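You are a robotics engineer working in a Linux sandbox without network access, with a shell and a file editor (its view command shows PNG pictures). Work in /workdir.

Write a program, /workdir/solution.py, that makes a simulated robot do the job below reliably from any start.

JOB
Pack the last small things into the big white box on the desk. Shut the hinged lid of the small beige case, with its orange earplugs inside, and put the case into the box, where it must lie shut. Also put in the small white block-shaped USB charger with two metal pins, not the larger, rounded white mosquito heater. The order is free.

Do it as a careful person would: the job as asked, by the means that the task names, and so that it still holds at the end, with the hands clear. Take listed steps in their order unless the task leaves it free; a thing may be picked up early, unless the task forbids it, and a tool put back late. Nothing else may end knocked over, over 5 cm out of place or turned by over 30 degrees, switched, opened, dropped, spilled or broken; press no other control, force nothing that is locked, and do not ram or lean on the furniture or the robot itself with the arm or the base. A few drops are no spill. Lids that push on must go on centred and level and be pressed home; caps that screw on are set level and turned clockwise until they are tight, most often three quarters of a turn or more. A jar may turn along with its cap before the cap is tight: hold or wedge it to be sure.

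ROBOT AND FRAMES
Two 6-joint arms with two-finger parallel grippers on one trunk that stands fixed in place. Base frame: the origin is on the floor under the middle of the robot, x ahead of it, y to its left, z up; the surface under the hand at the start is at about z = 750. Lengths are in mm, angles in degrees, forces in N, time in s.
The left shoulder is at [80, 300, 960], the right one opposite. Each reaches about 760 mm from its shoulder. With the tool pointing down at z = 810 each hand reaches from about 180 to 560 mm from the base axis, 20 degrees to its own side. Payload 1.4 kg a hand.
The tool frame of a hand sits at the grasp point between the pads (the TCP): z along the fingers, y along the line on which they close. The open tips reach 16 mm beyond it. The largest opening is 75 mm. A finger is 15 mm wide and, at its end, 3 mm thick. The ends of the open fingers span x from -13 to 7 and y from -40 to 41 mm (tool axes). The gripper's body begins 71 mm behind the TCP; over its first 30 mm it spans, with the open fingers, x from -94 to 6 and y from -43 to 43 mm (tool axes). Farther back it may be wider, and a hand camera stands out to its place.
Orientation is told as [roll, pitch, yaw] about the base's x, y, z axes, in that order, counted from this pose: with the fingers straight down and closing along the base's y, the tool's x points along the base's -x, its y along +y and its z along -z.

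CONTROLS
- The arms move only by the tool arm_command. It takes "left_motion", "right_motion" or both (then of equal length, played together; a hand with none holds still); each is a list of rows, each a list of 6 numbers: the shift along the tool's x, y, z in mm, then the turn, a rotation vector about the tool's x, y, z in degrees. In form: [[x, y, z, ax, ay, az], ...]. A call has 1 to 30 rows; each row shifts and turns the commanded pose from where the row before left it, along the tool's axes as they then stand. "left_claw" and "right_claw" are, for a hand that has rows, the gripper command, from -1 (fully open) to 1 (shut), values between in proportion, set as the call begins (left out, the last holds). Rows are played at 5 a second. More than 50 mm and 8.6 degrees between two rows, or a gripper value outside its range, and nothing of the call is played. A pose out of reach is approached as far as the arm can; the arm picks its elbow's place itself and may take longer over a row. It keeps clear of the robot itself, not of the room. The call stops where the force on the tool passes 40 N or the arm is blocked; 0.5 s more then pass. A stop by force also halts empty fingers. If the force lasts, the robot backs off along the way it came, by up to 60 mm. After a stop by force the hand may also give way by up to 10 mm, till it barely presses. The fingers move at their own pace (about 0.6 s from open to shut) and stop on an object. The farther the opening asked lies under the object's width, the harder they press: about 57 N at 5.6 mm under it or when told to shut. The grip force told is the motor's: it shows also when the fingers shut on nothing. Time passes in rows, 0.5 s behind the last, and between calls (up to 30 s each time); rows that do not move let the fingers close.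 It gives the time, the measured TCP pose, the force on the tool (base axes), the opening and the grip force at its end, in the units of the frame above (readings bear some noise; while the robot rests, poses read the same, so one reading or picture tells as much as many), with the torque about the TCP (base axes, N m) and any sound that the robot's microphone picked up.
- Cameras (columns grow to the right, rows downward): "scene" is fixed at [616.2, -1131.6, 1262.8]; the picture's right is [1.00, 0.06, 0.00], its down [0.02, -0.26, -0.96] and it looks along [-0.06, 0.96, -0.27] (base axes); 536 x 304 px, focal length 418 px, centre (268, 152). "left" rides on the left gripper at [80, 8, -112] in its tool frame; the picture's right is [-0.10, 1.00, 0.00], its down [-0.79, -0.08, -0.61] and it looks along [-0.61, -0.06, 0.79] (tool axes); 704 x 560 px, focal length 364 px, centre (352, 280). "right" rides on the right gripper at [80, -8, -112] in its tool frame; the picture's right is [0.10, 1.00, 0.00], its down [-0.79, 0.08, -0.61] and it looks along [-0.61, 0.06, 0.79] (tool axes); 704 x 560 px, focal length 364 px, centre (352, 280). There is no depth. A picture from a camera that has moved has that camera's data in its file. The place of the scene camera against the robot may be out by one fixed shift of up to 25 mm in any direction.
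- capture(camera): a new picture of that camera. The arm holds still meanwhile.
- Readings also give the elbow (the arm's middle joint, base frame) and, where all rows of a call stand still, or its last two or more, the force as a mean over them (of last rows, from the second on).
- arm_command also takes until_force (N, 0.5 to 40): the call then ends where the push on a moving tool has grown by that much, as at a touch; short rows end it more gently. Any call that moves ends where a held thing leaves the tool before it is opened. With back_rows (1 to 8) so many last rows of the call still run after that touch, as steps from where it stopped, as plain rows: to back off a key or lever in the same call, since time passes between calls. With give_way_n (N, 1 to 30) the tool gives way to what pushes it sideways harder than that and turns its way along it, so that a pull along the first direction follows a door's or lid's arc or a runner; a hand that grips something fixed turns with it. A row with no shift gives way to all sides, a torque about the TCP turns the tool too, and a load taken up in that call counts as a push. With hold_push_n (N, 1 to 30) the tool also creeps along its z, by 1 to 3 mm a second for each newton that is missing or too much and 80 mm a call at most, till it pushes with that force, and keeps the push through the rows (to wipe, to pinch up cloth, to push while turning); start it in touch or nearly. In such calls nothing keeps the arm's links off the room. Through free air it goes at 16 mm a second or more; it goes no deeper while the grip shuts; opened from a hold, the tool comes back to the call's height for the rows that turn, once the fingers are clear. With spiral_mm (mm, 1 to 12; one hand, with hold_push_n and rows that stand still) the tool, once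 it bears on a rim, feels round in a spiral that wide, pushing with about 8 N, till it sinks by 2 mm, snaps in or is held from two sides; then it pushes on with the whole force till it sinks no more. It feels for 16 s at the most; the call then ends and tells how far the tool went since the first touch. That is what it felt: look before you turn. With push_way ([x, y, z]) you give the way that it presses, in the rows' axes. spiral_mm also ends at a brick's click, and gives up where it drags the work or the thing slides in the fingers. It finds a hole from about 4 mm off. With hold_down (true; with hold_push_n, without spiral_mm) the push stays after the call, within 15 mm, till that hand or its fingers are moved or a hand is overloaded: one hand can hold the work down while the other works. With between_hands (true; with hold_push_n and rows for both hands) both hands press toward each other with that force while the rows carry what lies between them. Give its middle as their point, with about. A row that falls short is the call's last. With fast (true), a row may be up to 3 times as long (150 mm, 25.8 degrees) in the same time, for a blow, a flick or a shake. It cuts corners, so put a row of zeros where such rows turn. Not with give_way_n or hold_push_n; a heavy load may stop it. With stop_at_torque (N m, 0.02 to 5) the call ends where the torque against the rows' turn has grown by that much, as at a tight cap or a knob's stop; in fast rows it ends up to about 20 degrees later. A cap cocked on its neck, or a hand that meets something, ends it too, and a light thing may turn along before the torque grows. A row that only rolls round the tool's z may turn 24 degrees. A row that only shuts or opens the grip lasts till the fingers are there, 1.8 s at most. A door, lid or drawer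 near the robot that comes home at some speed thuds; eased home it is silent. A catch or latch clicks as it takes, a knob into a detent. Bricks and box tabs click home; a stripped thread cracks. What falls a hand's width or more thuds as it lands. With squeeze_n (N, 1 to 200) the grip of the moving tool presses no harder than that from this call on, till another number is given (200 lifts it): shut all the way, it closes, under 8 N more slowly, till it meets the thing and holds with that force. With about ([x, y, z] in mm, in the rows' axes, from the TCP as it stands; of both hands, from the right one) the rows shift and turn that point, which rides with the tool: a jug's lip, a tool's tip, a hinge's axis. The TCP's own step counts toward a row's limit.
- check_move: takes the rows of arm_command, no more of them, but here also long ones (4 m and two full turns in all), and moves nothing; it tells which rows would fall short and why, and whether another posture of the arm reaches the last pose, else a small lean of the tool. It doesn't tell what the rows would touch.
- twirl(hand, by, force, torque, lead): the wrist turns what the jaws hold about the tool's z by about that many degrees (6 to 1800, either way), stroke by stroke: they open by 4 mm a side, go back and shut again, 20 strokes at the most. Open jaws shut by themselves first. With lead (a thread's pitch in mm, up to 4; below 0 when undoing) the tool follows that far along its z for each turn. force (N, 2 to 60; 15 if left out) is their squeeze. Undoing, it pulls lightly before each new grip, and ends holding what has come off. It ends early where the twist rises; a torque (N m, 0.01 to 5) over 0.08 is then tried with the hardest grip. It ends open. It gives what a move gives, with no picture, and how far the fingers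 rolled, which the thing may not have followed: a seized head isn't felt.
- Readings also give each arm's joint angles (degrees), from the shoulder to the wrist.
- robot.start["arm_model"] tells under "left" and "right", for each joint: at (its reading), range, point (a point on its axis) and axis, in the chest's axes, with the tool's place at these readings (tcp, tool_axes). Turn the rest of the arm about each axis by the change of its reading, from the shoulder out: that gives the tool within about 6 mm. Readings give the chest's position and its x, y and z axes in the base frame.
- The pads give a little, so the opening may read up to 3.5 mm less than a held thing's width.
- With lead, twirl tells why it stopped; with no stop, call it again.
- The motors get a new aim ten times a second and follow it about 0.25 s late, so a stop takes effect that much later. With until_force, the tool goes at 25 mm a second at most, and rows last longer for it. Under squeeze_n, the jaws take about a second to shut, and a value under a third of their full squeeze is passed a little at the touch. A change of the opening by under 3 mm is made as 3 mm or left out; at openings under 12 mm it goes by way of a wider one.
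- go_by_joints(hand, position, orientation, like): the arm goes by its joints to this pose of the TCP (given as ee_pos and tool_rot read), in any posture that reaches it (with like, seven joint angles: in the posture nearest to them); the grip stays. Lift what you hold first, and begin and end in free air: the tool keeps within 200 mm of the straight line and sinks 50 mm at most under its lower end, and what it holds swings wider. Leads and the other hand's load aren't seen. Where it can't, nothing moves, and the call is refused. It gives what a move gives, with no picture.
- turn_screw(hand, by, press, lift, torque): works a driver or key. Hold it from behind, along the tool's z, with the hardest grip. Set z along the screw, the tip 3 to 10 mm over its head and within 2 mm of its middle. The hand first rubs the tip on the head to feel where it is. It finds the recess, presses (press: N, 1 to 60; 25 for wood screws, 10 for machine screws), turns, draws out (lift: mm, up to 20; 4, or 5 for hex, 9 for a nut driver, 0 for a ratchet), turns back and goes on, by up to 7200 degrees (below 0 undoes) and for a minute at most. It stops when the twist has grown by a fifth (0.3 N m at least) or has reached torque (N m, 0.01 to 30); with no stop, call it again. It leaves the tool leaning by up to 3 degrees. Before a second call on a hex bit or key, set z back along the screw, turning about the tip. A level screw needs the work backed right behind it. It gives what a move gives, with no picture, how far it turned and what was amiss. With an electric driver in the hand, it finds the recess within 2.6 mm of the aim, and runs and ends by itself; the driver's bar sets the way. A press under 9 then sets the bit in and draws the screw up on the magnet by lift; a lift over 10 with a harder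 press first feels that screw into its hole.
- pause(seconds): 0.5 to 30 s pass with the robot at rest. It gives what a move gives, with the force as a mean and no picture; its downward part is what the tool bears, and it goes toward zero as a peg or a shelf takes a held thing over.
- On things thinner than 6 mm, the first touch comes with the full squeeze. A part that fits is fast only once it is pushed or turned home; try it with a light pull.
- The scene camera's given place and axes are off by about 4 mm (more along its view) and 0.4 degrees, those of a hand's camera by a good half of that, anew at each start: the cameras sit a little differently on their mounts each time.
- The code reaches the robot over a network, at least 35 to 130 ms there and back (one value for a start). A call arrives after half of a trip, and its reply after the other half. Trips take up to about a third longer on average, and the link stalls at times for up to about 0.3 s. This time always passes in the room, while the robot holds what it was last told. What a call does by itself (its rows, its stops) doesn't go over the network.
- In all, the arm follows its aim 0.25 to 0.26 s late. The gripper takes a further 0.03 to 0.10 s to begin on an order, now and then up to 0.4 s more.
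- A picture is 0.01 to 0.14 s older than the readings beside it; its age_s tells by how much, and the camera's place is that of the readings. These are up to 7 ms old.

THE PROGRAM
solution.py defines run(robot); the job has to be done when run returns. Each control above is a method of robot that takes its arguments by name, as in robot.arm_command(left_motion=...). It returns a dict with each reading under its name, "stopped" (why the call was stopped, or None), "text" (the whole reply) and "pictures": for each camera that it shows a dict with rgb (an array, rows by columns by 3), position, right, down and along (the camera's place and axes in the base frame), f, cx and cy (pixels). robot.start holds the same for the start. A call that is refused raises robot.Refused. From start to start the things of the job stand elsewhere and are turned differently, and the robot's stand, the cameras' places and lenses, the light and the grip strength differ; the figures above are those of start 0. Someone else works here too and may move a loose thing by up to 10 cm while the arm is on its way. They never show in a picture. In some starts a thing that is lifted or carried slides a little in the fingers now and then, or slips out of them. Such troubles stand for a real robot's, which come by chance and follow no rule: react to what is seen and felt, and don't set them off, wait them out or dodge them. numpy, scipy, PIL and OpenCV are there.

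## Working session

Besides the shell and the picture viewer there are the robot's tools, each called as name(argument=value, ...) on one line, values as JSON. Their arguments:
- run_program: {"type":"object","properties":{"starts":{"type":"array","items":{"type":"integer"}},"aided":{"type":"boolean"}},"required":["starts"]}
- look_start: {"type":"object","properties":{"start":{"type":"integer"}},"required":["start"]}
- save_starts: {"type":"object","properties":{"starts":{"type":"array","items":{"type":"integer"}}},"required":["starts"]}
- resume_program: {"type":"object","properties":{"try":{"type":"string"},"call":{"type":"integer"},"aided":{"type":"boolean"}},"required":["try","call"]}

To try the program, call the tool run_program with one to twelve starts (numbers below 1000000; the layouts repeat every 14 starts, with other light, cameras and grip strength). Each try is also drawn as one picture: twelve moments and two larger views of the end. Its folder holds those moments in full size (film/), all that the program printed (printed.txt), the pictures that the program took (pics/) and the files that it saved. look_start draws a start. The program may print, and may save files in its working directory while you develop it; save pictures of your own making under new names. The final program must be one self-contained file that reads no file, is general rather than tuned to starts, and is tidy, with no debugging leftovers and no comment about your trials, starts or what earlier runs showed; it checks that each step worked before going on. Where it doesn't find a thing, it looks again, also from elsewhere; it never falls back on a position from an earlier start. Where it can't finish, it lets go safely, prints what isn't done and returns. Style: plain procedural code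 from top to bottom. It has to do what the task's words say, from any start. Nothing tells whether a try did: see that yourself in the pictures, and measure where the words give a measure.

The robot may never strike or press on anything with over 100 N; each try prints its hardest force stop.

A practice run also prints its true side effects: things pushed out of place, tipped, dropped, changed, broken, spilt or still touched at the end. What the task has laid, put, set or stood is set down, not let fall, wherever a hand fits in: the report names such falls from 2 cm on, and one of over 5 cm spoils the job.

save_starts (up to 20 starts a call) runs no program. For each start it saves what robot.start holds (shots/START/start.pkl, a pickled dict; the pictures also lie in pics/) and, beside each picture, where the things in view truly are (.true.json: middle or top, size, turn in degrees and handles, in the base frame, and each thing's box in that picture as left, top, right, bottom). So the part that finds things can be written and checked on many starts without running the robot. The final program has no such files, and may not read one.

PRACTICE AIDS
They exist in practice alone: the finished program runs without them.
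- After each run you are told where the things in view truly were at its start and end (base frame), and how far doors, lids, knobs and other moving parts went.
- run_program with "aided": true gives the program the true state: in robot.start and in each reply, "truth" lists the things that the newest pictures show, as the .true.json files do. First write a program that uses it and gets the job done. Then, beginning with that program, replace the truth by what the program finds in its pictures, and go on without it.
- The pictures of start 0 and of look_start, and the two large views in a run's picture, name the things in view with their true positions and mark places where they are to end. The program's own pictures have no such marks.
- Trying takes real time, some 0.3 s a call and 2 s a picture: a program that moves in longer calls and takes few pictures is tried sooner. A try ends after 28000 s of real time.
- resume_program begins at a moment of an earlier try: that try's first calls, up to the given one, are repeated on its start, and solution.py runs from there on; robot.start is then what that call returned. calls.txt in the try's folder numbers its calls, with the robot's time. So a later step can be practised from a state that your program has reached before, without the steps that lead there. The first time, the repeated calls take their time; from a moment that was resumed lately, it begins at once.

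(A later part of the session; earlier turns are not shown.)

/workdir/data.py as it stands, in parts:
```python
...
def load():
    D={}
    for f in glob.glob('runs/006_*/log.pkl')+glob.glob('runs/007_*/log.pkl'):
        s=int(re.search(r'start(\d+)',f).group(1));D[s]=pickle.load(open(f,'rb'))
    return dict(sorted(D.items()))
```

```bash
cd /workdir && cat src/p3_things.py src/p4_motion.py
```

```text
# ---------------------------------------------------------------- the case and the charger

def rounded_block(size, corner, top, foot):
    """Points on the surface of a block that stands on the origin and has rounded edges."""
    points = []
    for radius, height, sense in ((top, size[2] - top, 1), (foot, foot, -1)):
        for rise in np.radians([0, 30, 60, 90]):
            out = max(corner - radius * (1 - np.cos(rise)), 0)
            for k, (sx, sy) in enumerate(((1, 1), (-1, 1), (-1, -1), (1, -1))):
                for a in np.radians([0, 30, 60, 90]) + k * np.pi / 2:
                    points.append([sx * (size[0] / 2 - corner) + out * np.cos(a),
                                   sy * (size[1] / 2 - corner) + out * np.sin(a),
                                   height + sense * radius * np.sin(rise)])
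    return np.array(points)


TRAY_POINTS = rounded_block(TRAY, 7.5, 7, 8)
LID_POINTS = rounded_block(LID, 4, 1.5, 1.5) + [0.5, 0, TRAY[2] + 0.5] - HINGE
SIZES = {"case": (TRAY[0], TRAY[1], TRAY[2] + LID[2]), "charger": BLOCK, "upright charger": BLOCK[::-1]}
BLOCK_POINTS = {shape: rounded_block(SIZES[shape], 3, 3, 3) for shape in ("charger", "upright charger")}
ON_EDGE = {"upright case": [2, 1, 0], "tall case": [2, 0, 1]}  # the order of the case's axes as it stands
CASE_POINTS = np.r_[TRAY_POINTS, LID_POINTS + HINGE] - SIZES["case"][2] / 2 * UP
FALLEN = {shape: CASE_POINTS[:, order] for shape, order in ON_EDGE.items()}
FALLEN["upturned case"] = CASE_POINTS * [1, 1, -1] + 2 * UP
SIZES |= {shape: np.take(SIZES["case"], ON_EDGE.get(shape, [0, 1, 2])) for shape in FALLEN}
BLOCK_POINTS |= {shape: points + SIZES[shape][2] / 2 * UP for shape, points in FALLEN.items()}
# Shapes to look for: (shape, lid angles, range of turns that look different).
POSES = [("case", (0,), 180), ("case", (30, 60, 100), 360), ("charger", (0,), 180), ("upright charger", (0,), 90)]
POSES_ASTRAY = POSES + [(shape, (0,), 360) for shape in FALLEN]


def bodies_of(shape, state):
    """The convex parts of a thing at state (x, y, yaw, lid angle, height). The hinge is on the +x side."""
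    origin, axes = on_desk(state[:3])
    if shape == "case":
        parts = [TRAY_POINTS, LID_POINTS @ turn((0, 1, 0), state[3]).T + HINGE]
    else:
        parts = [BLOCK_POINTS[shape]]
    return np.array(parts) @ axes.T + origin + state[4] * UP


def trace_thing(view, camera, shape, state, reach):
    """Finds the step from wood to pale along a thing's outline.

    Gives rows of (part, two model points, share between them, normal, offset), the number of
    outline samples that were in view, and the number of all of them, where those against the
    box or the other thing count less.
    """
    pixels = project(view, camera, bodies_of(shape, state)).astype(np.float32)
    hulls = [cv2.convexHull(part, returnPoints=False)[:, 0] for part in pixels]
    offsets = np.arange(-reach, reach + 0.1, 0.5)
    marks, shown, whole = [np.zeros((0, 7))], 0, 0
    for k, hull in enumerate(hulls):
        corners = pixels[k, hull]
        sides = np.roll(corners, -1, 0) - corners
        lengths = np.linalg.norm(sides, axis=1) + 1e-6
        ends = np.r_[0, np.cumsum(lengths)]
        run = np.linspace(0, ends[-1], 80, endpoint=False)
        side = np.searchsorted(ends, run, "right") - 1
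        share = (run - ends[side]) / lengths[side]
        at = corners[side] + share[:, None] * sides[side]
        normal = np.c_[-sides[side, 1], sides[side, 0]] / lengths[side, None]
        outer = np.ones(len(run), bool)
        if len(hulls) > 1:
            other = pixels[1 - k, hulls[1 - k]]
            outer = np.array([cv2.pointPolygonTest(other, (float(u), float(v)), True) < -1 for u, v in at])
        usable = outer & (sample(view["clear"], at) > 0.99)
        masked = outer & ~usable & (sample(view["free"], at) > 0.99)
        whole, shown = whole + outer.sum() - 0.7 * masked.sum(), shown + usable.sum()
        if not usable.any():
            continue
        wood = max(view["wood"], np.median(sample(view["blue"], at - (reach + 3) * normal)[usable]))
        grid = at[:, None] + offsets[:, None] * normal[:, None]
        step = sample(view["rgb"], grid + normal[:, None]) - sample(view["rgb"], grid - normal[:, None])
        step = step[..., 2] - np.exp(wood) * step[..., 1]
        step = np.maximum(step, 0) * sample(view["clear"], grid)
        best = (step * (1 - 0.4 * (offsets / reach) ** 2)).argmax(1)
        weight = np.maximum(step - 0.6 * step[np.arange(len(best)), best][:, None], 0)
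        weight = weight * (np.abs(offsets - offsets[best][:, None]) <= 2) + 1e-9
        edge = at + ((weight @ offsets) / weight.sum(1))[:, None] * normal
        usable &= sample(view["blue"], edge + 2.5 * normal) - sample(view["blue"], edge - 2.5 * normal) > 0.12
        marks.append(np.c_[np.full(len(run), k), hull[side], np.roll(hull, -1)[side], share, normal,
                           (edge * normal).sum(1)][usable])
    return np.concatenate(marks), shown, whole


def outline_errors(view, camera, shape, state, marks):
    pixels = project(view, camera, bodies_of(shape, state))
    part, a, b = marks[:, :3].T.astype(int)
    share = marks[:, 3:4]
    return ((pixels[part, a] * (1 - share) + pixels[part, b] * share) * marks[:, 4:6]).sum(1) - marks[:, 6]


def fit_thing(view, camera, shape, start):
    """Fits a thing's outline to the picture; its score is the share of the outline that is met."""
    def errors(x):
        return np.r_[outline_errors(view, camera, shape, x, marks), (x - start) / [15, 15, 15, 30, 0.4],
                     x[3] - np.clip(x[3], -3, 118)]

    state = start
    scale = max(1.0, 0.5 * view["f"] / np.linalg.norm(on_desk(state[:3])[0] - camera[0]))
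    for reach in (7, 4, 3, 2):
        marks, shown, whole = trace_thing(view, camera, shape, state, reach * scale)
        if len(marks) < 20:
            return {"shape": shape, "state": state, "score": 0.0, "hidden": shown < 25}
        state = least_squares(errors, state, loss="cauchy", f_scale=reach * scale / 2.5, max_nfev=12).x
    met = (np.abs(errors(state)[:len(marks)]) < scale).sum()
    likely = abs(state[4]) < 12 and state[3] > -15
    return {"shape": shape, "state": state, "score": met / max(shown, 0.8 * whole) * likely}


def desk_point(view, camera, pixel, height):
    """Where a pixel's ray is at a height over the desk."""
    ray = np.r_[(pixel - view["centre"]) / view["f"], 1] @ camera[1]
    return camera[0] + ray * (DESK + height - camera[0][2]) / min(ray[2], -1e-3)


def guess_things(view, camera, blob, poses):
    """For each shape, the states whose silhouettes overlap a blob best."""
    rows, columns = np.nonzero(blob)
    middle = np.array([columns.mean(), rows.mean()])
    window = np.s_[max(rows.min() - 60, 0):rows.max() + 60, max(columns.min() - 60, 0):columns.max() + 60]
    corner = np.array([window[1].start, window[0].start])
    blob, clear = blob[window], view["clear"][window] > 0
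    rounds = 2 if clear.all() else 4
    guesses = []
    for shape, lids, sweep in poses:
        tries = []
        for lid in lids:
            for yaw in range(0, sweep, 15):
                state = np.r_[desk_point(view, camera, middle, 13)[:2], yaw, lid, 0]
                for _ in range(rounds):
                    mask = np.zeros(blob.shape, np.uint8)
                    for part in project(view, camera, bodies_of(shape, state)) - corner:
                        cv2.fillConvexPoly(mask, cv2.convexHull(np.int32(np.rint(np.clip(part, -5000, 5000)))), 1)
                    mask = (mask > 0) & clear
                    match = (mask & blob).sum() / (mask | blob).sum()
                    if mask.any():
                        centroid = np.argwhere(mask).mean(0)[::-1] + corner
                        state[:2] += (desk_point(view, camera, middle, 13) - desk_point(view, camera, centroid, 13))[:2]
                tries.append((match, state))
        tries.sort(key=lambda item: -item[0])
        guesses += [(match, shape, state) for match, state in tries[:3] if match > 0.55]
    return guesses


def pale_patches(view, camera, least_area, least_sharp):
    """Masks of sharp-edged patches about as large as a thing. Glare pales the wood, so several levels are tried."""
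    window = np.ones((7, 7), np.uint8)
    sharp = (cv2.morphologyEx(view["blue"], cv2.MORPH_GRADIENT, window) > 0.17) & (cv2.erode(view["clear"], window) > 0)
    blue = np.where((view["clear"] > 0) & (view["rgb"][..., 1] > 18), view["blue"], view["wood"])
    blue = cv2.GaussianBlur(np.float32(blue), (0, 0), 1)
    patches = []
    for level in view["wood"] + np.arange(0.24, 0.8, 0.07):
        pale = cv2.morphologyEx(np.uint8(blue > level), cv2.MORPH_OPEN, window[:3, :3])
        pale = cv2.morphologyEx(pale, cv2.MORPH_CLOSE, cv2.getStructuringElement(cv2.MORPH_ELLIPSE, (9, 9)))
        for contour in cv2.findContours(pale, cv2.RETR_LIST, cv2.CHAIN_APPROX_NONE)[0]:
            point = desk_point(view, camera, contour[:, 0].mean(0), 13)
            area = -cv2.contourArea(contour, True) * ((point - camera[0]) @ camera[1][2] / view["f"]) ** 2
            if (200 < point[0] < 800 and abs(point[1]) < 550 and least_area < area < 7000
                    and sharp[contour[:, 0, 1], contour[:, 0, 0]].mean() > least_sharp):
                patch = cv2.drawContours(np.zeros_like(pale), [contour], 0, 1, -1) > 0
                if all((patch & other).sum() < 0.75 * other.sum() for other in patches):
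                    patches.append(patch)
    return patches


def overlap(one, other):
    """Whether two fits lie too close together to be different things."""
    return np.linalg.norm(one["state"][:2] - other["state"][:2]) < 32


def outside_box(arm, fit):
    beyond = np.abs(to_box(arm, bodies_of(fit["shape"], fit["state"]))[..., :2]) - BOX[:2] / 2
    return beyond.max(-1).min() > -6


def fit_patches(arm, view, camera):
    """The good fits to the pale patches, best first. A far outline is easily met by chance, so it has to fit better.

    A thing that has gone astray may lie any way up, or so near the box that only a strip of it shows against the wood.
    """
    poses, least = (POSES_ASTRAY, (220, 0.38)) if arm["astray"] else (POSES, (450, 0.6))
    fits, explained = [], np.zeros(view["clear"].shape, bool)
    for patch in pale_patches(view, camera, *least):
        if explained[patch].mean() < 0.5:
            guesses = guess_things(view, camera, patch, poses)
            tries = [dict(fit_thing(view, camera, shape, state), match=match) for match, shape, state in guesses]
            tries = [fit for fit in tries if outside_box(arm, fit)]
            log("  blob", np.round(desk_point(view, camera, np.argwhere(patch).mean(0)[::-1], 13)[:2]), [(f["shape"][:3] + f["shape"][-3:], round(float(f["match"]), 2), round(float(f["score"]), 2)) for f in sorted(tries, key=lambda f: -f["score"])[:4]])  #D
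            explained |= patch & any(fit["score"] > 0.75 for fit in tries)
            near = np.linalg.norm(desk_point(view, camera, np.argwhere(patch).mean(0)[::-1], 13) - camera[0]) < 470
            fits += [fit for fit in tries if fit["score"] > (0.6 if near else 0.8)]
    return sorted(fits, key=lambda fit: -fit["score"] - 0.5 * fit["match"])


def find_things(arm, view):
    """The case and the charger, as far as this view shows them on the desk outside the box.

    Once one has gone astray they may touch each other, so a second pass masks what the first has found.
    """
    camera = camera_of(arm, view)
    origin, axes = on_desk(arm["boxes"][-1])
    box = np.concatenate([CORNERS * BOX / 2, CORNERS * BOX / 2 + BOX[2] * UP])
    box = np.linspace(box[:, None], box[None], 9).reshape(-1, 3) @ axes.T + origin
    box = box[(box - camera[0]) @ camera[1][2] > 20]
    view["clear"] = view["free"] * ~cover(view, camera, [box] if len(box) else [], 4)
    found = {}
    for second in (False, True):
        if second and not (arm["astray"] and len(found) == 1):
            break
        bodies = [part for fit in found.values() for part in bodies_of(fit["shape"], fit["state"])]
        for fit in fit_patches(arm, dict(view, clear=view["clear"] * ~cover(view, camera, bodies, 2)), camera):
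            if not any(overlap(fit, other) for other in found.values()):
                found.setdefault(fit["shape"].split()[-1], fit)
    return found


# ---------------------------------------------------------------- moving

FRICTION = np.array([0.12, 0.8, 0.35, 0.25, 0.25, 0.25])  # how far each joint trails its aim
# Changes of the joints that raise the hand for a hop: by the shoulder alone, or drawing the hand back too.
HOPS = np.r_[np.outer([0, 3, 6, 10, 15, 22], [0, -1, 0, 0, 0, 0]), np.outer([10, 20, 30, 40], [0, -1, 0.9, 0, 0, 0])]
STAND = (180, 830)  # the front and the top of the robot's own foot
FINGERTIP = np.array([-2.0, 0.0, 11.0])
PAD = np.array([-2.0, 0.0, 7.0])
BODY_SPHERES = ([(-44, 0, z, 29) for z in range(-100, -200, -8)]
                + [(x, y, z, 4) for x in (2, -20, -44, -68, -90) for y in np.linspace(-39, 39, 7) for z in (-70, -81)])


def spheres_of(arm, width):
    """Spheres (x, y, z, radius) in the tool frame that cover the hand, its camera and its load."""
    spheres = list(BODY_SPHERES)
    for side in (-1, 1):
        for t in np.linspace(0, 1, 7):
            spheres += [(-2 - back * t, side * (width / 2 + flare * t), 11 - 70 * t, 5 + 6 * t)
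                        for back, flare in ((2, 12), (68, 20))]
    spheres += [(x, arm["side"] * (x + 44) / 15.5, -124, 4) for x in range(-15, 80, 3)]
    spheres.append((86, arm["side"] * 8, -120, 17))
    if arm["load"] is not None:
        spheres += [(*point, 4) for point in arm["load"]]
    return np.array(spheres, float)


def wall_distance(arm, points):
    local = to_box(arm, points)
    beyond = np.abs(local[..., :2]) - (BOX[:2] - WALL) / 2
    aside = np.linalg.norm(np.maximum(beyond, 0), axis=-1) + np.minimum(beyond.max(-1), 0)
    return np.hypot(np.maximum(np.abs(aside) - WALL / 2, 0), np.maximum(local[..., 2] - BOX[2], 0))


def sphere_gaps(arm, q, width, ignore=None):
    """How far each sphere of the arm stays from the box's walls and the things; the desk counts as 12 mm lower."""
    p, R, points = true_chain(arm, q, arm["cal"])[:3]
    spheres = spheres_of(arm, width)
    links = [points[..., 2, :] * (1 - t) + points[..., 3, :] * t for t in (0.4, 0.6, 0.8, 1.0)] + [points[..., 4, :]]
    centres = np.concatenate([p[..., None, :] + spheres[:, :3] @ flip(R), np.stack(links, -2)], -2)
    distance = np.maximum(centres[..., 0] - STAND[0], centres[..., 2] - STAND[1])
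    distance = np.minimum(distance, centres[..., 2] - DESK + 12)
    if arm["boxes"]:
        distance = np.minimum(distance, wall_distance(arm, centres))
    for name, thing in arm["things"].items():
        if name != ignore:
            body = bodies_of(thing["shape"], thing["state"]).reshape(-1, 3)
            aside = np.linalg.norm(centres[..., :2] - body[:, :2].mean(0), axis=-1) - 38
            distance = np.minimum(distance, np.hypot(np.maximum(aside, 0),
                                                     np.maximum(centres[..., 2] - body[:, 2].max(), 0)))
    return distance - np.r_[spheres[:, 3], [38] * 5]


def clearance(arm, q, width, ignore=None):
    return sphere_gaps(arm, q, width, ignore).min(-1)


def take_reply(arm, reply):
    """Notes a reply. After a stop the robot's commanded pose is the measured one.

    An arm that is too straight overrates forces, so after such a stop the elbow is kept more bent.
    """
    arm["reply"] = reply
    arm["clicked"] |= "click" in str(reply.get("heard"))
    trace(arm)  #D
    if reply["stopped"]:
        arm["goal"] = arm["aim"] = joints(arm)
        arm["slack"] = arm["offset"] = np.zeros(6)
        if arm["goal"][2] < 38 and "force" in reply["stopped"]:
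            arm["range"][2, 0] = min(arm["range"][2, 0] + 4, 40)
    return not reply["stopped"]


def command(arm, rows, width=None, **options):
    options[arm["hand"] + "_motion"] = rows
    if width is not None:
        options[arm["hand"] + "_claw"] = float(np.clip(1 - width / 37.5, -1, 1))
    return take_reply(arm, arm["robot"].arm_command(**options))


def set_grip(arm, width, **options):
    return command(arm, [[0.0] * 6] * 4, width, **options)


def rest(arm, seconds):
    return take_reply(arm, {**arm["reply"], **arm["robot"].pause(seconds=seconds)})


def send(arm, waypoints, width=None, step=30.0, still=1):
    """Leads the commanded pose through joint angles. False if the robot stopped on the way.

    A nearly straight elbow is moved slowly, as the hand strays from its readings otherwise.
    """
    aims = [arm["aim"]]
    for aim in np.clip(waypoints, *(arm["range"] + [-1.8, 1.8]).T):
        fine = np.linspace(aims[-1], aim, 80)
        p, R = chain(arm, fine)[:2]
        change = np.abs(fine[1] - fine[0])
        need = np.max([np.linalg.norm(np.diff(p, axis=0), axis=1) / step,
                       np.linalg.norm(rotation_vector(flip(R[:-1]) @ R[1:]), axis=1) / 7,
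                       np.maximum(change.max() / 7, change[2] / np.interp(fine[1:, 2], [40, 52], [0.7, 7]))], 0)
        need = np.r_[0, np.cumsum(need + 1e-9)]
        shares = np.interp(np.linspace(0, need[-1], int(need[-1]) + 2)[1:], need, np.linspace(0, 1, 80))
        aims += list(fine[0] + np.outer(shares, aim - fine[0]))
    p, R = chain(arm, np.array(aims))[:2]
    rows = np.c_[apply(flip(R[:-1]), np.diff(p, axis=0)), rotation_vector(flip(R[:-1]) @ R[1:])]
    rows = rows.tolist() + [[0.0] * 6] * still
    arm["aim"] = aims[-1]
    return all(command(arm, rows[first:first + 30], width) for first in range(0, len(rows), 30))


def play(arm, path, **options):
    """Moves through joint angles, with each joint aimed ahead by what its friction holds it back."""
    anchor, aims = arm["goal"], []
    for q in path:
        moving = np.abs(q - anchor) > 0.15
        arm["slack"] = np.where(moving, np.sign(q - anchor), arm["slack"])
        anchor = np.where(moving, q, anchor)
        aims.append(q + arm["offset"] + FRICTION * arm["slack"])
    arm["goal"] = path[-1]
    return send(arm, aims, **options)


def settle(arm, tolerance=2.5):
    """Makes up, in free air, for what the soft joints fell short of their goal. Tells whether they got near."""
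    p, R = true_chain(arm, arm["goal"], arm["cal"])[:2]
    for attempt in range(5):
        miss, step = joint_step(arm, joints(arm), p, R, 30, spare_elbow=True)
        log("  settle", np.round(hand_pose(arm)[0] - p, 1), np.round(miss, 1), np.round(step, 1), arm["slack"], np.round(arm["offset"], 1))  #D
        if miss < tolerance + 0.3 * attempt or attempt == 4:
            break
        reverses = (np.abs(step) > 0.15) & (step * arm["slack"] <= 0)
        aim = arm["aim"] + step + reverses * np.sign(step) * FRICTION * [1, 1.2, 0.5, 0.5, 0.5, 0.5]
        arm["slack"] = np.where(reverses, np.sign(step), arm["slack"])
        arm["offset"] = aim - arm["goal"] - FRICTION * arm["slack"]
        if not send(arm, np.linspace(arm["aim"], aim, 3)[1:]):
            return False
    return miss < tolerance + 3.5


def follow(arm, path, step=10.0):
    """Moves through joint angles one at a time, each time making up for half of the last miss."""
    for q in path:
        if not play(arm, [q], step=step):
            return False
        p, R = true_chain(arm, q, arm["cal"])[:2]
        arm["offset"] = arm["offset"] + 0.5 * joint_step(arm, joints(arm), p, R, 30, spare_elbow=True)[1]
        log("  follow", np.round(hand_pose(arm)[0] - true_chain(arm, q, arm["cal"])[0], 1), np.round(arm["offset"], 1))  #D
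    return True


def travel(arm, goal, width=None, ignore=None):
    """Goes to joint angles by way of a hop that is high enough to clear the box and the things."""
    start, options = joints(arm), []
    widest = max(grip_width(arm), width or 0)
    for hop in HOPS:
        corners = np.array([start, *np.clip([start + hop, goal + hop], *arm["range"].T), goal])
        path = np.concatenate([np.linspace(a, b, int(np.abs(b - a).max()) + 2) for a, b in zip(corners, corners[1:])])
        gaps = clearance(arm, path, widest, ignore)
        run = np.r_[0, np.cumsum(np.linalg.norm(np.diff(chain(arm, path)[0], axis=0), axis=1))]
        wanted = np.minimum(np.minimum(gaps[0] + 0.2 * run, gaps[-1] + 0.2 * (run[-1] - run)) - 3, 30)
        options.append(((gaps - wanted).min(), gaps.min(), corners if hop.any() else corners[[0, 3]]))
        if options[-1][0] >= 0:
            break
    spare, gap, corners = max(options, key=lambda option: option[0])
    log(" travel hop", hop[1:3], np.round(spare), np.round(gap), np.round(true_chain(arm, goal, arm["cal"])[0]))  #D
    if spare < 0 and gap < 3:
        return False
    expected = start + FRICTION * arm["slack"]
    if joint_step(arm, expected, *true_chain(arm, arm["aim"], arm["cal"])[:2], 2)[0] > 9:
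        log(" REBASE", np.round(arm["aim"] - expected, 1))  #D
        arm["aim"] = expected
    arm["offset"] = np.zeros(6)
    easing = [goal + (corners[-2] - goal) * min(share, limit / (np.abs(corners[-2] - goal).max() + 1e-6))
              for share, limit in ((0.3, 3.0), (0.1, 1.0))]
    return play(arm, list(corners[1:-1]) + easing + [goal], width=width,
                step=40.0 if arm["load"] is None else 30.0, still=2)


def lift_clear(arm, height=60.0):
    """Raises the hand straight up."""
    p, R = hand_pose(arm)
    path, reached = solve(arm, p + np.linspace(0, height, 5)[1:, None] * UP, R, joints(arm))
    return play(arm, path if reached.all() else [joints(arm) - [0, height / 9, 0, 0, 0, 0]], step=20.0)


# ---------------------------------------------------------------- looking

# Places of the right hand (x, y, z, heading, lean, roll) that show the desk from different sides.
SURVEY = [(450, -120, 1000, 0, 32, 0), (440, 10, 990, -5, 32, 0), (500, -60, 990, -50, 15, 25),
          (500, -90, 980, 0, 41, 0), (480, -200, 990, 85, 0, -25), (450, -300, 990, 35, 30, 0),
          (400, -220, 1000, 15, 20, 0)]
SEARCH = [(380, -100, 980, 15, 10, 0), (380, 50, 970, 30, 20, 0), (440, 20, 970, 65, 25, 0),
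          (380, -330, 980, -15, 10, 0), (300, -150, 960, 0, 0, 0)]


def snap(arm):
    trace_snap(arm)  #D
    return make_view(arm, arm["robot"].capture(camera=arm["hand"])["pictures"][arm["hand"]])


def look(arm):
    """Takes a picture, learns from the box in it, and notes the things that it shows."""
    view = snap(arm)
    view["box seen"] = learn(arm, view)
    view["things"] = find_things(arm, view) if arm["boxes"] else {}
    arm["things"] = {name: thing for name, thing in arm["things"].items()
                     if not any(overlap(thing, seen) for seen in view["things"].values())} | view["things"]
    trace_view(arm, view)  #D
    return view


def look_from(arm, place):
    """Looks from one of the places above, mirrored for the left hand, if it can be reached."""
    x, y, z, heading, lean, roll = np.multiply(place, [1, -arm["side"], 1, -arm["side"], 1, -arm["side"]])
    q, reached = solve(arm, np.array([x, y, z], float), tool_axes(heading, lean, roll))
    if reached and clearance(arm, q, 75) > 30 and travel(arm, q, 0 if arm["load"] is None else None):
        look(arm)


def survey(arm):
    """Looks at the desk from all sides, until enough views of the box agree."""
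    arm["mount"] = make_view(arm, arm["robot"].start["pictures"][arm["hand"]])["mount"]
    for count, place in enumerate(SURVEY + SEARCH + SURVEY):
        if count >= len(SURVEY) and len(arm["views"]) >= 5:
            break
        look_from(arm, place)
    return len(arm["views"]) >= 5


def bearing(arm, point):
    """The heading from the shoulder to a point."""
    return np.degrees(np.arctan2(*(point[:2] - arm["points"][0, :2])[::-1]))


def aim_camera(arm, target, distance, heading, lean=20):
    """Joint angles that show the target clear of the fingers and the walls, near the wished heading."""
    headings, leans, rolls, spans, asides = np.array(np.meshgrid(
        np.arange(-135, 136, 15), [0, 10, 20, 30, 40], [-42, -20, 0, 20, 42], [1, 1.3], [-0.4, 0, 0.4])).reshape(5, -1)
    R = tool_axes(headings, leans, rolls)
    rays = np.c_[asides, np.full(len(R), -0.45), np.ones(len(R))] @ arm["mount"][1]
    eyes = target - distance * spans[:, None] * apply(R, rays / np.linalg.norm(rays, axis=1)[:, None])
    sight = wall_distance(arm, np.linspace(target, eyes, 25)).min(0)
    cost = (np.abs(wrap(headings - heading)) / 30 + np.abs(leans - lean) / 20 + np.abs(rolls) / 18 + 3 * spans
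            + 3 * np.abs(asides) + np.maximum(40 - sight, 0) / 4)
    order = [k for k in cost.argsort() if sight[k] > 10]
    for first in range(0, len(order), 200):
        batch = order[first:first + 200]
        q, reached = solve(arm, eyes[batch] - R[batch] @ arm["mount"][0], R[batch])
        usable = reached & (clearance(arm, q, 40) > 20)
        if usable.any():
            return q[usable.argmax()]
    return None


def look_at(arm, target, distance, heading, lean=20):
    q = aim_camera(arm, target, distance, heading, lean)
    return look(arm) if q is not None and travel(arm, q, 0) else None


def examine(arm, name, heading=None):
    """A fresh, close look at a thing; where it is gone, the desk is searched for it."""
    places = list(SEARCH + SURVEY)
    for attempt in range(8):
        while name not in arm["things"] and places:
            look_from(arm, places.pop(0))
        if name not in arm["things"]:
            return None
        known = arm["things"][name]
        target = np.r_[known["state"][:2], DESK + 15]
        wish = bearing(arm, target) if heading is None else heading
        for distance, aside in ((215, 0), (330, 0), (300, 60), (300, -60)):
            view = look_at(arm, target, distance, wish + aside + 20 * attempt * (-1) ** attempt, 15)
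            if view and name in view["things"]:
                thing = view["things"][name]
                if np.linalg.norm(thing["state"][:2] - target[:2]) < 30:
                    return thing
                break
        else:
            del arm["things"][name]
            arm["astray"] = True
    return None
```

```bash
cd /workdir && f=$(ls shots/2/*/*.true.json shots/2/*.true.json 2>/dev/null | head -1); head -c 600 $f; echo; python3 - <<'E'
import glob,json,os
for d in sorted(glob.glob('shots/*'),key=lambda s:int(os.path.basename(s))):
    out={}
    for f in glob.glob(d+'/**/*.true.json',recursive=True):
        j=json.load(open(f))
        it=j if isinstance(j,list) else j.get('things',j)
        if isinstance(it,dict): it=[dict(v,name=k) for k,v in it.items()]
        for t in it:
            n=t.get('name')
            if n in('beige earplug case','big white box','white usb charger'):
                out[n.split()[-1]]=[v for k,v in t.items() if 'middle' in k or 'turn' in k]
    print(os.path.basename(d),out)
E
```

```text
{"time_s": 0.0, "things": [{"name": "earplug case lid", "centre": [508.0, 50.0, 785.0], "moves": "turns", "axis": [0.0, 1.0, 0.0], "pivot": [501.0, 50.0, 765.0], "now": 100.0, "shut_open": [0.0, 115.0], "box": [16, 307, 101, 357]}, {"name": "beige earplug case", "centre": [480.0, 50.0, 757.0], "size": [52.0, 40.0, 15.0], "yaw": -90.0, "tilt": 0, "foot_top_z": [750.0, 765.0], "box": [13, 259, 101, 307]}, {"name": "big white box", "centre": [736.0, -13.0, 812.0], "size": [303.0, 228.0, 125.0], "yaw": -91.0, "tilt": 0, "foot_top_z": [750.0, 875.0], "box": [0, 382, 272, 560]}, {"name": "white usb 
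0 {'case': [], 'box': [], 'charger': []}
1 {'case': [], 'box': [], 'charger': []}
2 {'case': [], 'box': [], 'charger': []}
3 {'case': [], 'box': [], 'charger': []}
4 {'case': [], 'box': [], 'charger': []}
5 {'case': [], 'box': [], 'charger': []}
6 {'case': [], 'box': [], 'charger': []}
7 {'case': [], 'box': [], 'charger': []}
8 {'case': [], 'box': [], 'charger': []}
9 {'case': [], 'box': [], 'charger': []}
10 {'case': [], 'box': [], 'charger': []}
11 {'case': [], 'box': [], 'charger': []}
12 {'case': [], 'box': [], 'charger': []}
13 {'case': [], 'box': [], 'charger': []}
14 {'case': [], 'box': [], 'charger': []}
15 {'case': [], 'box': [], 'charger': []}
16 {'case': [], 'box': [], 'charger': []}
17 {'case': [], 'box': [], 'charger': []}
18 {'case': [], 'box': [], 'charger': []}
19 {'case': [], 'box': [], 'charger': []}
```

```bash
cd /workdir && python3 - <<'E'
import glob,json,os
for d in sorted(glob.glob('shots/*'),key=lambda s:int(os.path.basename(s))):
    out={}
    for f in glob.glob(d+'/**/*.true.json',recursive=True):
        for t in json.load(open(f))['things']:
            n=t.get('name')
            if n in('beige earplug case','big white box','white usb charger'):
                out[n.split()[-1]]=(t.get('centre'),t.get('yaw'))
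    print(os.path.basename(d),out)
E
```

```text
0 {'case': ([480.0, 0.0, 757.0], -90.0), 'box': ([736.0, -63.0, 812.0], -91.0), 'charger': ([500.0, -180.0, 763.0], -89.0)}
1 {'case': ([480.0, 50.0, 757.0], -90.0), 'box': ([736.0, -13.0, 812.0], -91.0), 'charger': ([500.0, -130.0, 763.0], -89.0)}
2 {'case': ([480.0, 50.0, 757.0], -90.0), 'box': ([736.0, -13.0, 812.0], -91.0), 'charger': ([500.0, -130.0, 763.0], -89.0)}
3 {'case': ([480.0, 50.0, 757.0], -90.0), 'box': ([736.0, -13.0, 812.0], -91.0), 'charger': ([500.0, -130.0, 763.0], -89.0)}
4 {'case': ([480.0, 50.0, 757.0], -90.0), 'box': ([736.0, -13.0, 812.0], -91.0), 'charger': ([500.0, -130.0, 763.0], -89.0)}
5 {'case': ([480.0, 50.0, 757.0], -90.0), 'box': ([736.0, -13.0, 812.0], -91.0), 'charger': ([500.0, -130.0, 763.0], -89.0)}
6 {'case': ([480.0, 50.0, 757.0], -90.0), 'box': ([736.0, -13.0, 812.0], -91.0), 'charger': ([500.0, -130.0, 763.0], -89.0)}
7 {'case': ([480.0, 50.0, 757.0], -90.0), 'box': ([736.0, -13.0, 812.0], -91.0), 'charger': ([500.0, -130.0, 763.0], -89.0)}
8 {'case': ([480.0, 50.0, 757.0], -90.0), 'box': ([736.0, -13.0, 812.0], -91.0), 'charger': ([500.0, -130.0, 763.0], -89.0)}
9 {'case': ([480.0, 50.0, 757.0], -90.0), 'box': ([736.0, -13.0, 812.0], -91.0), 'charger': ([500.0, -130.0, 763.0], -89.0)}
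10 {'case': ([480.0, 50.0, 757.0], -90.0), 'box': ([736.0, -13.0, 812.0], -91.0), 'charger': ([500.0, -130.0, 763.0], -89.0)}
11 {'case': ([480.0, 50.0, 757.0], -90.0), 'box': ([736.0, -13.0, 812.0], -91.0), 'charger': ([500.0, -130.0, 763.0], -89.0)}
12 {'case': ([480.0, 50.0, 757.0], -90.0), 'box': ([736.0, -13.0, 812.0], -91.0), 'charger': ([500.0, -130.0, 763.0], -89.0)}
13 {'case': ([480.0, 50.0, 757.0], -90.0), 'box': ([736.0, -13.0, 812.0], -91.0), 'charger': ([500.0, -130.0, 763.0], -89.0)}
14 {'case': ([480.0, 0.0, 757.0], -90.0), 'box': ([736.0, -63.0, 812.0], -91.0), 'charger': ([500.0, -180.0, 763.0], -89.0)}
15 {'case': ([480.0, 50.0, 757.0], -90.0), 'box': ([736.0, -13.0, 812.0], -91.0), 'charger': ([500.0, -130.0, 763.0], -89.0)}
16 {'case': ([480.0, 50.0, 757.0], -90.0), 'box': ([736.0, -13.0, 812.0], -91.0), 'charger': ([500.0, -130.0, 763.0], -89.0)}
17 {'case': ([480.0, 50.0, 757.0], -90.0), 'box': ([736.0, -13.0, 812.0], -91.0), 'charger': ([500.0, -130.0, 763.0], -89.0)}
18 {'case': ([480.0, 50.0, 757.0], -90.0), 'box': ([736.0, -13.0, 812.0], -91.0), 'charger': ([500.0, -130.0, 763.0], -89.0)}
19 {'case': ([480.0, 50.0, 757.0], -90.0), 'box': ([736.0, -13.0, 812.0], -91.0), 'charger': ([500.0, -130.0, 763.0], -89.0)}
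```

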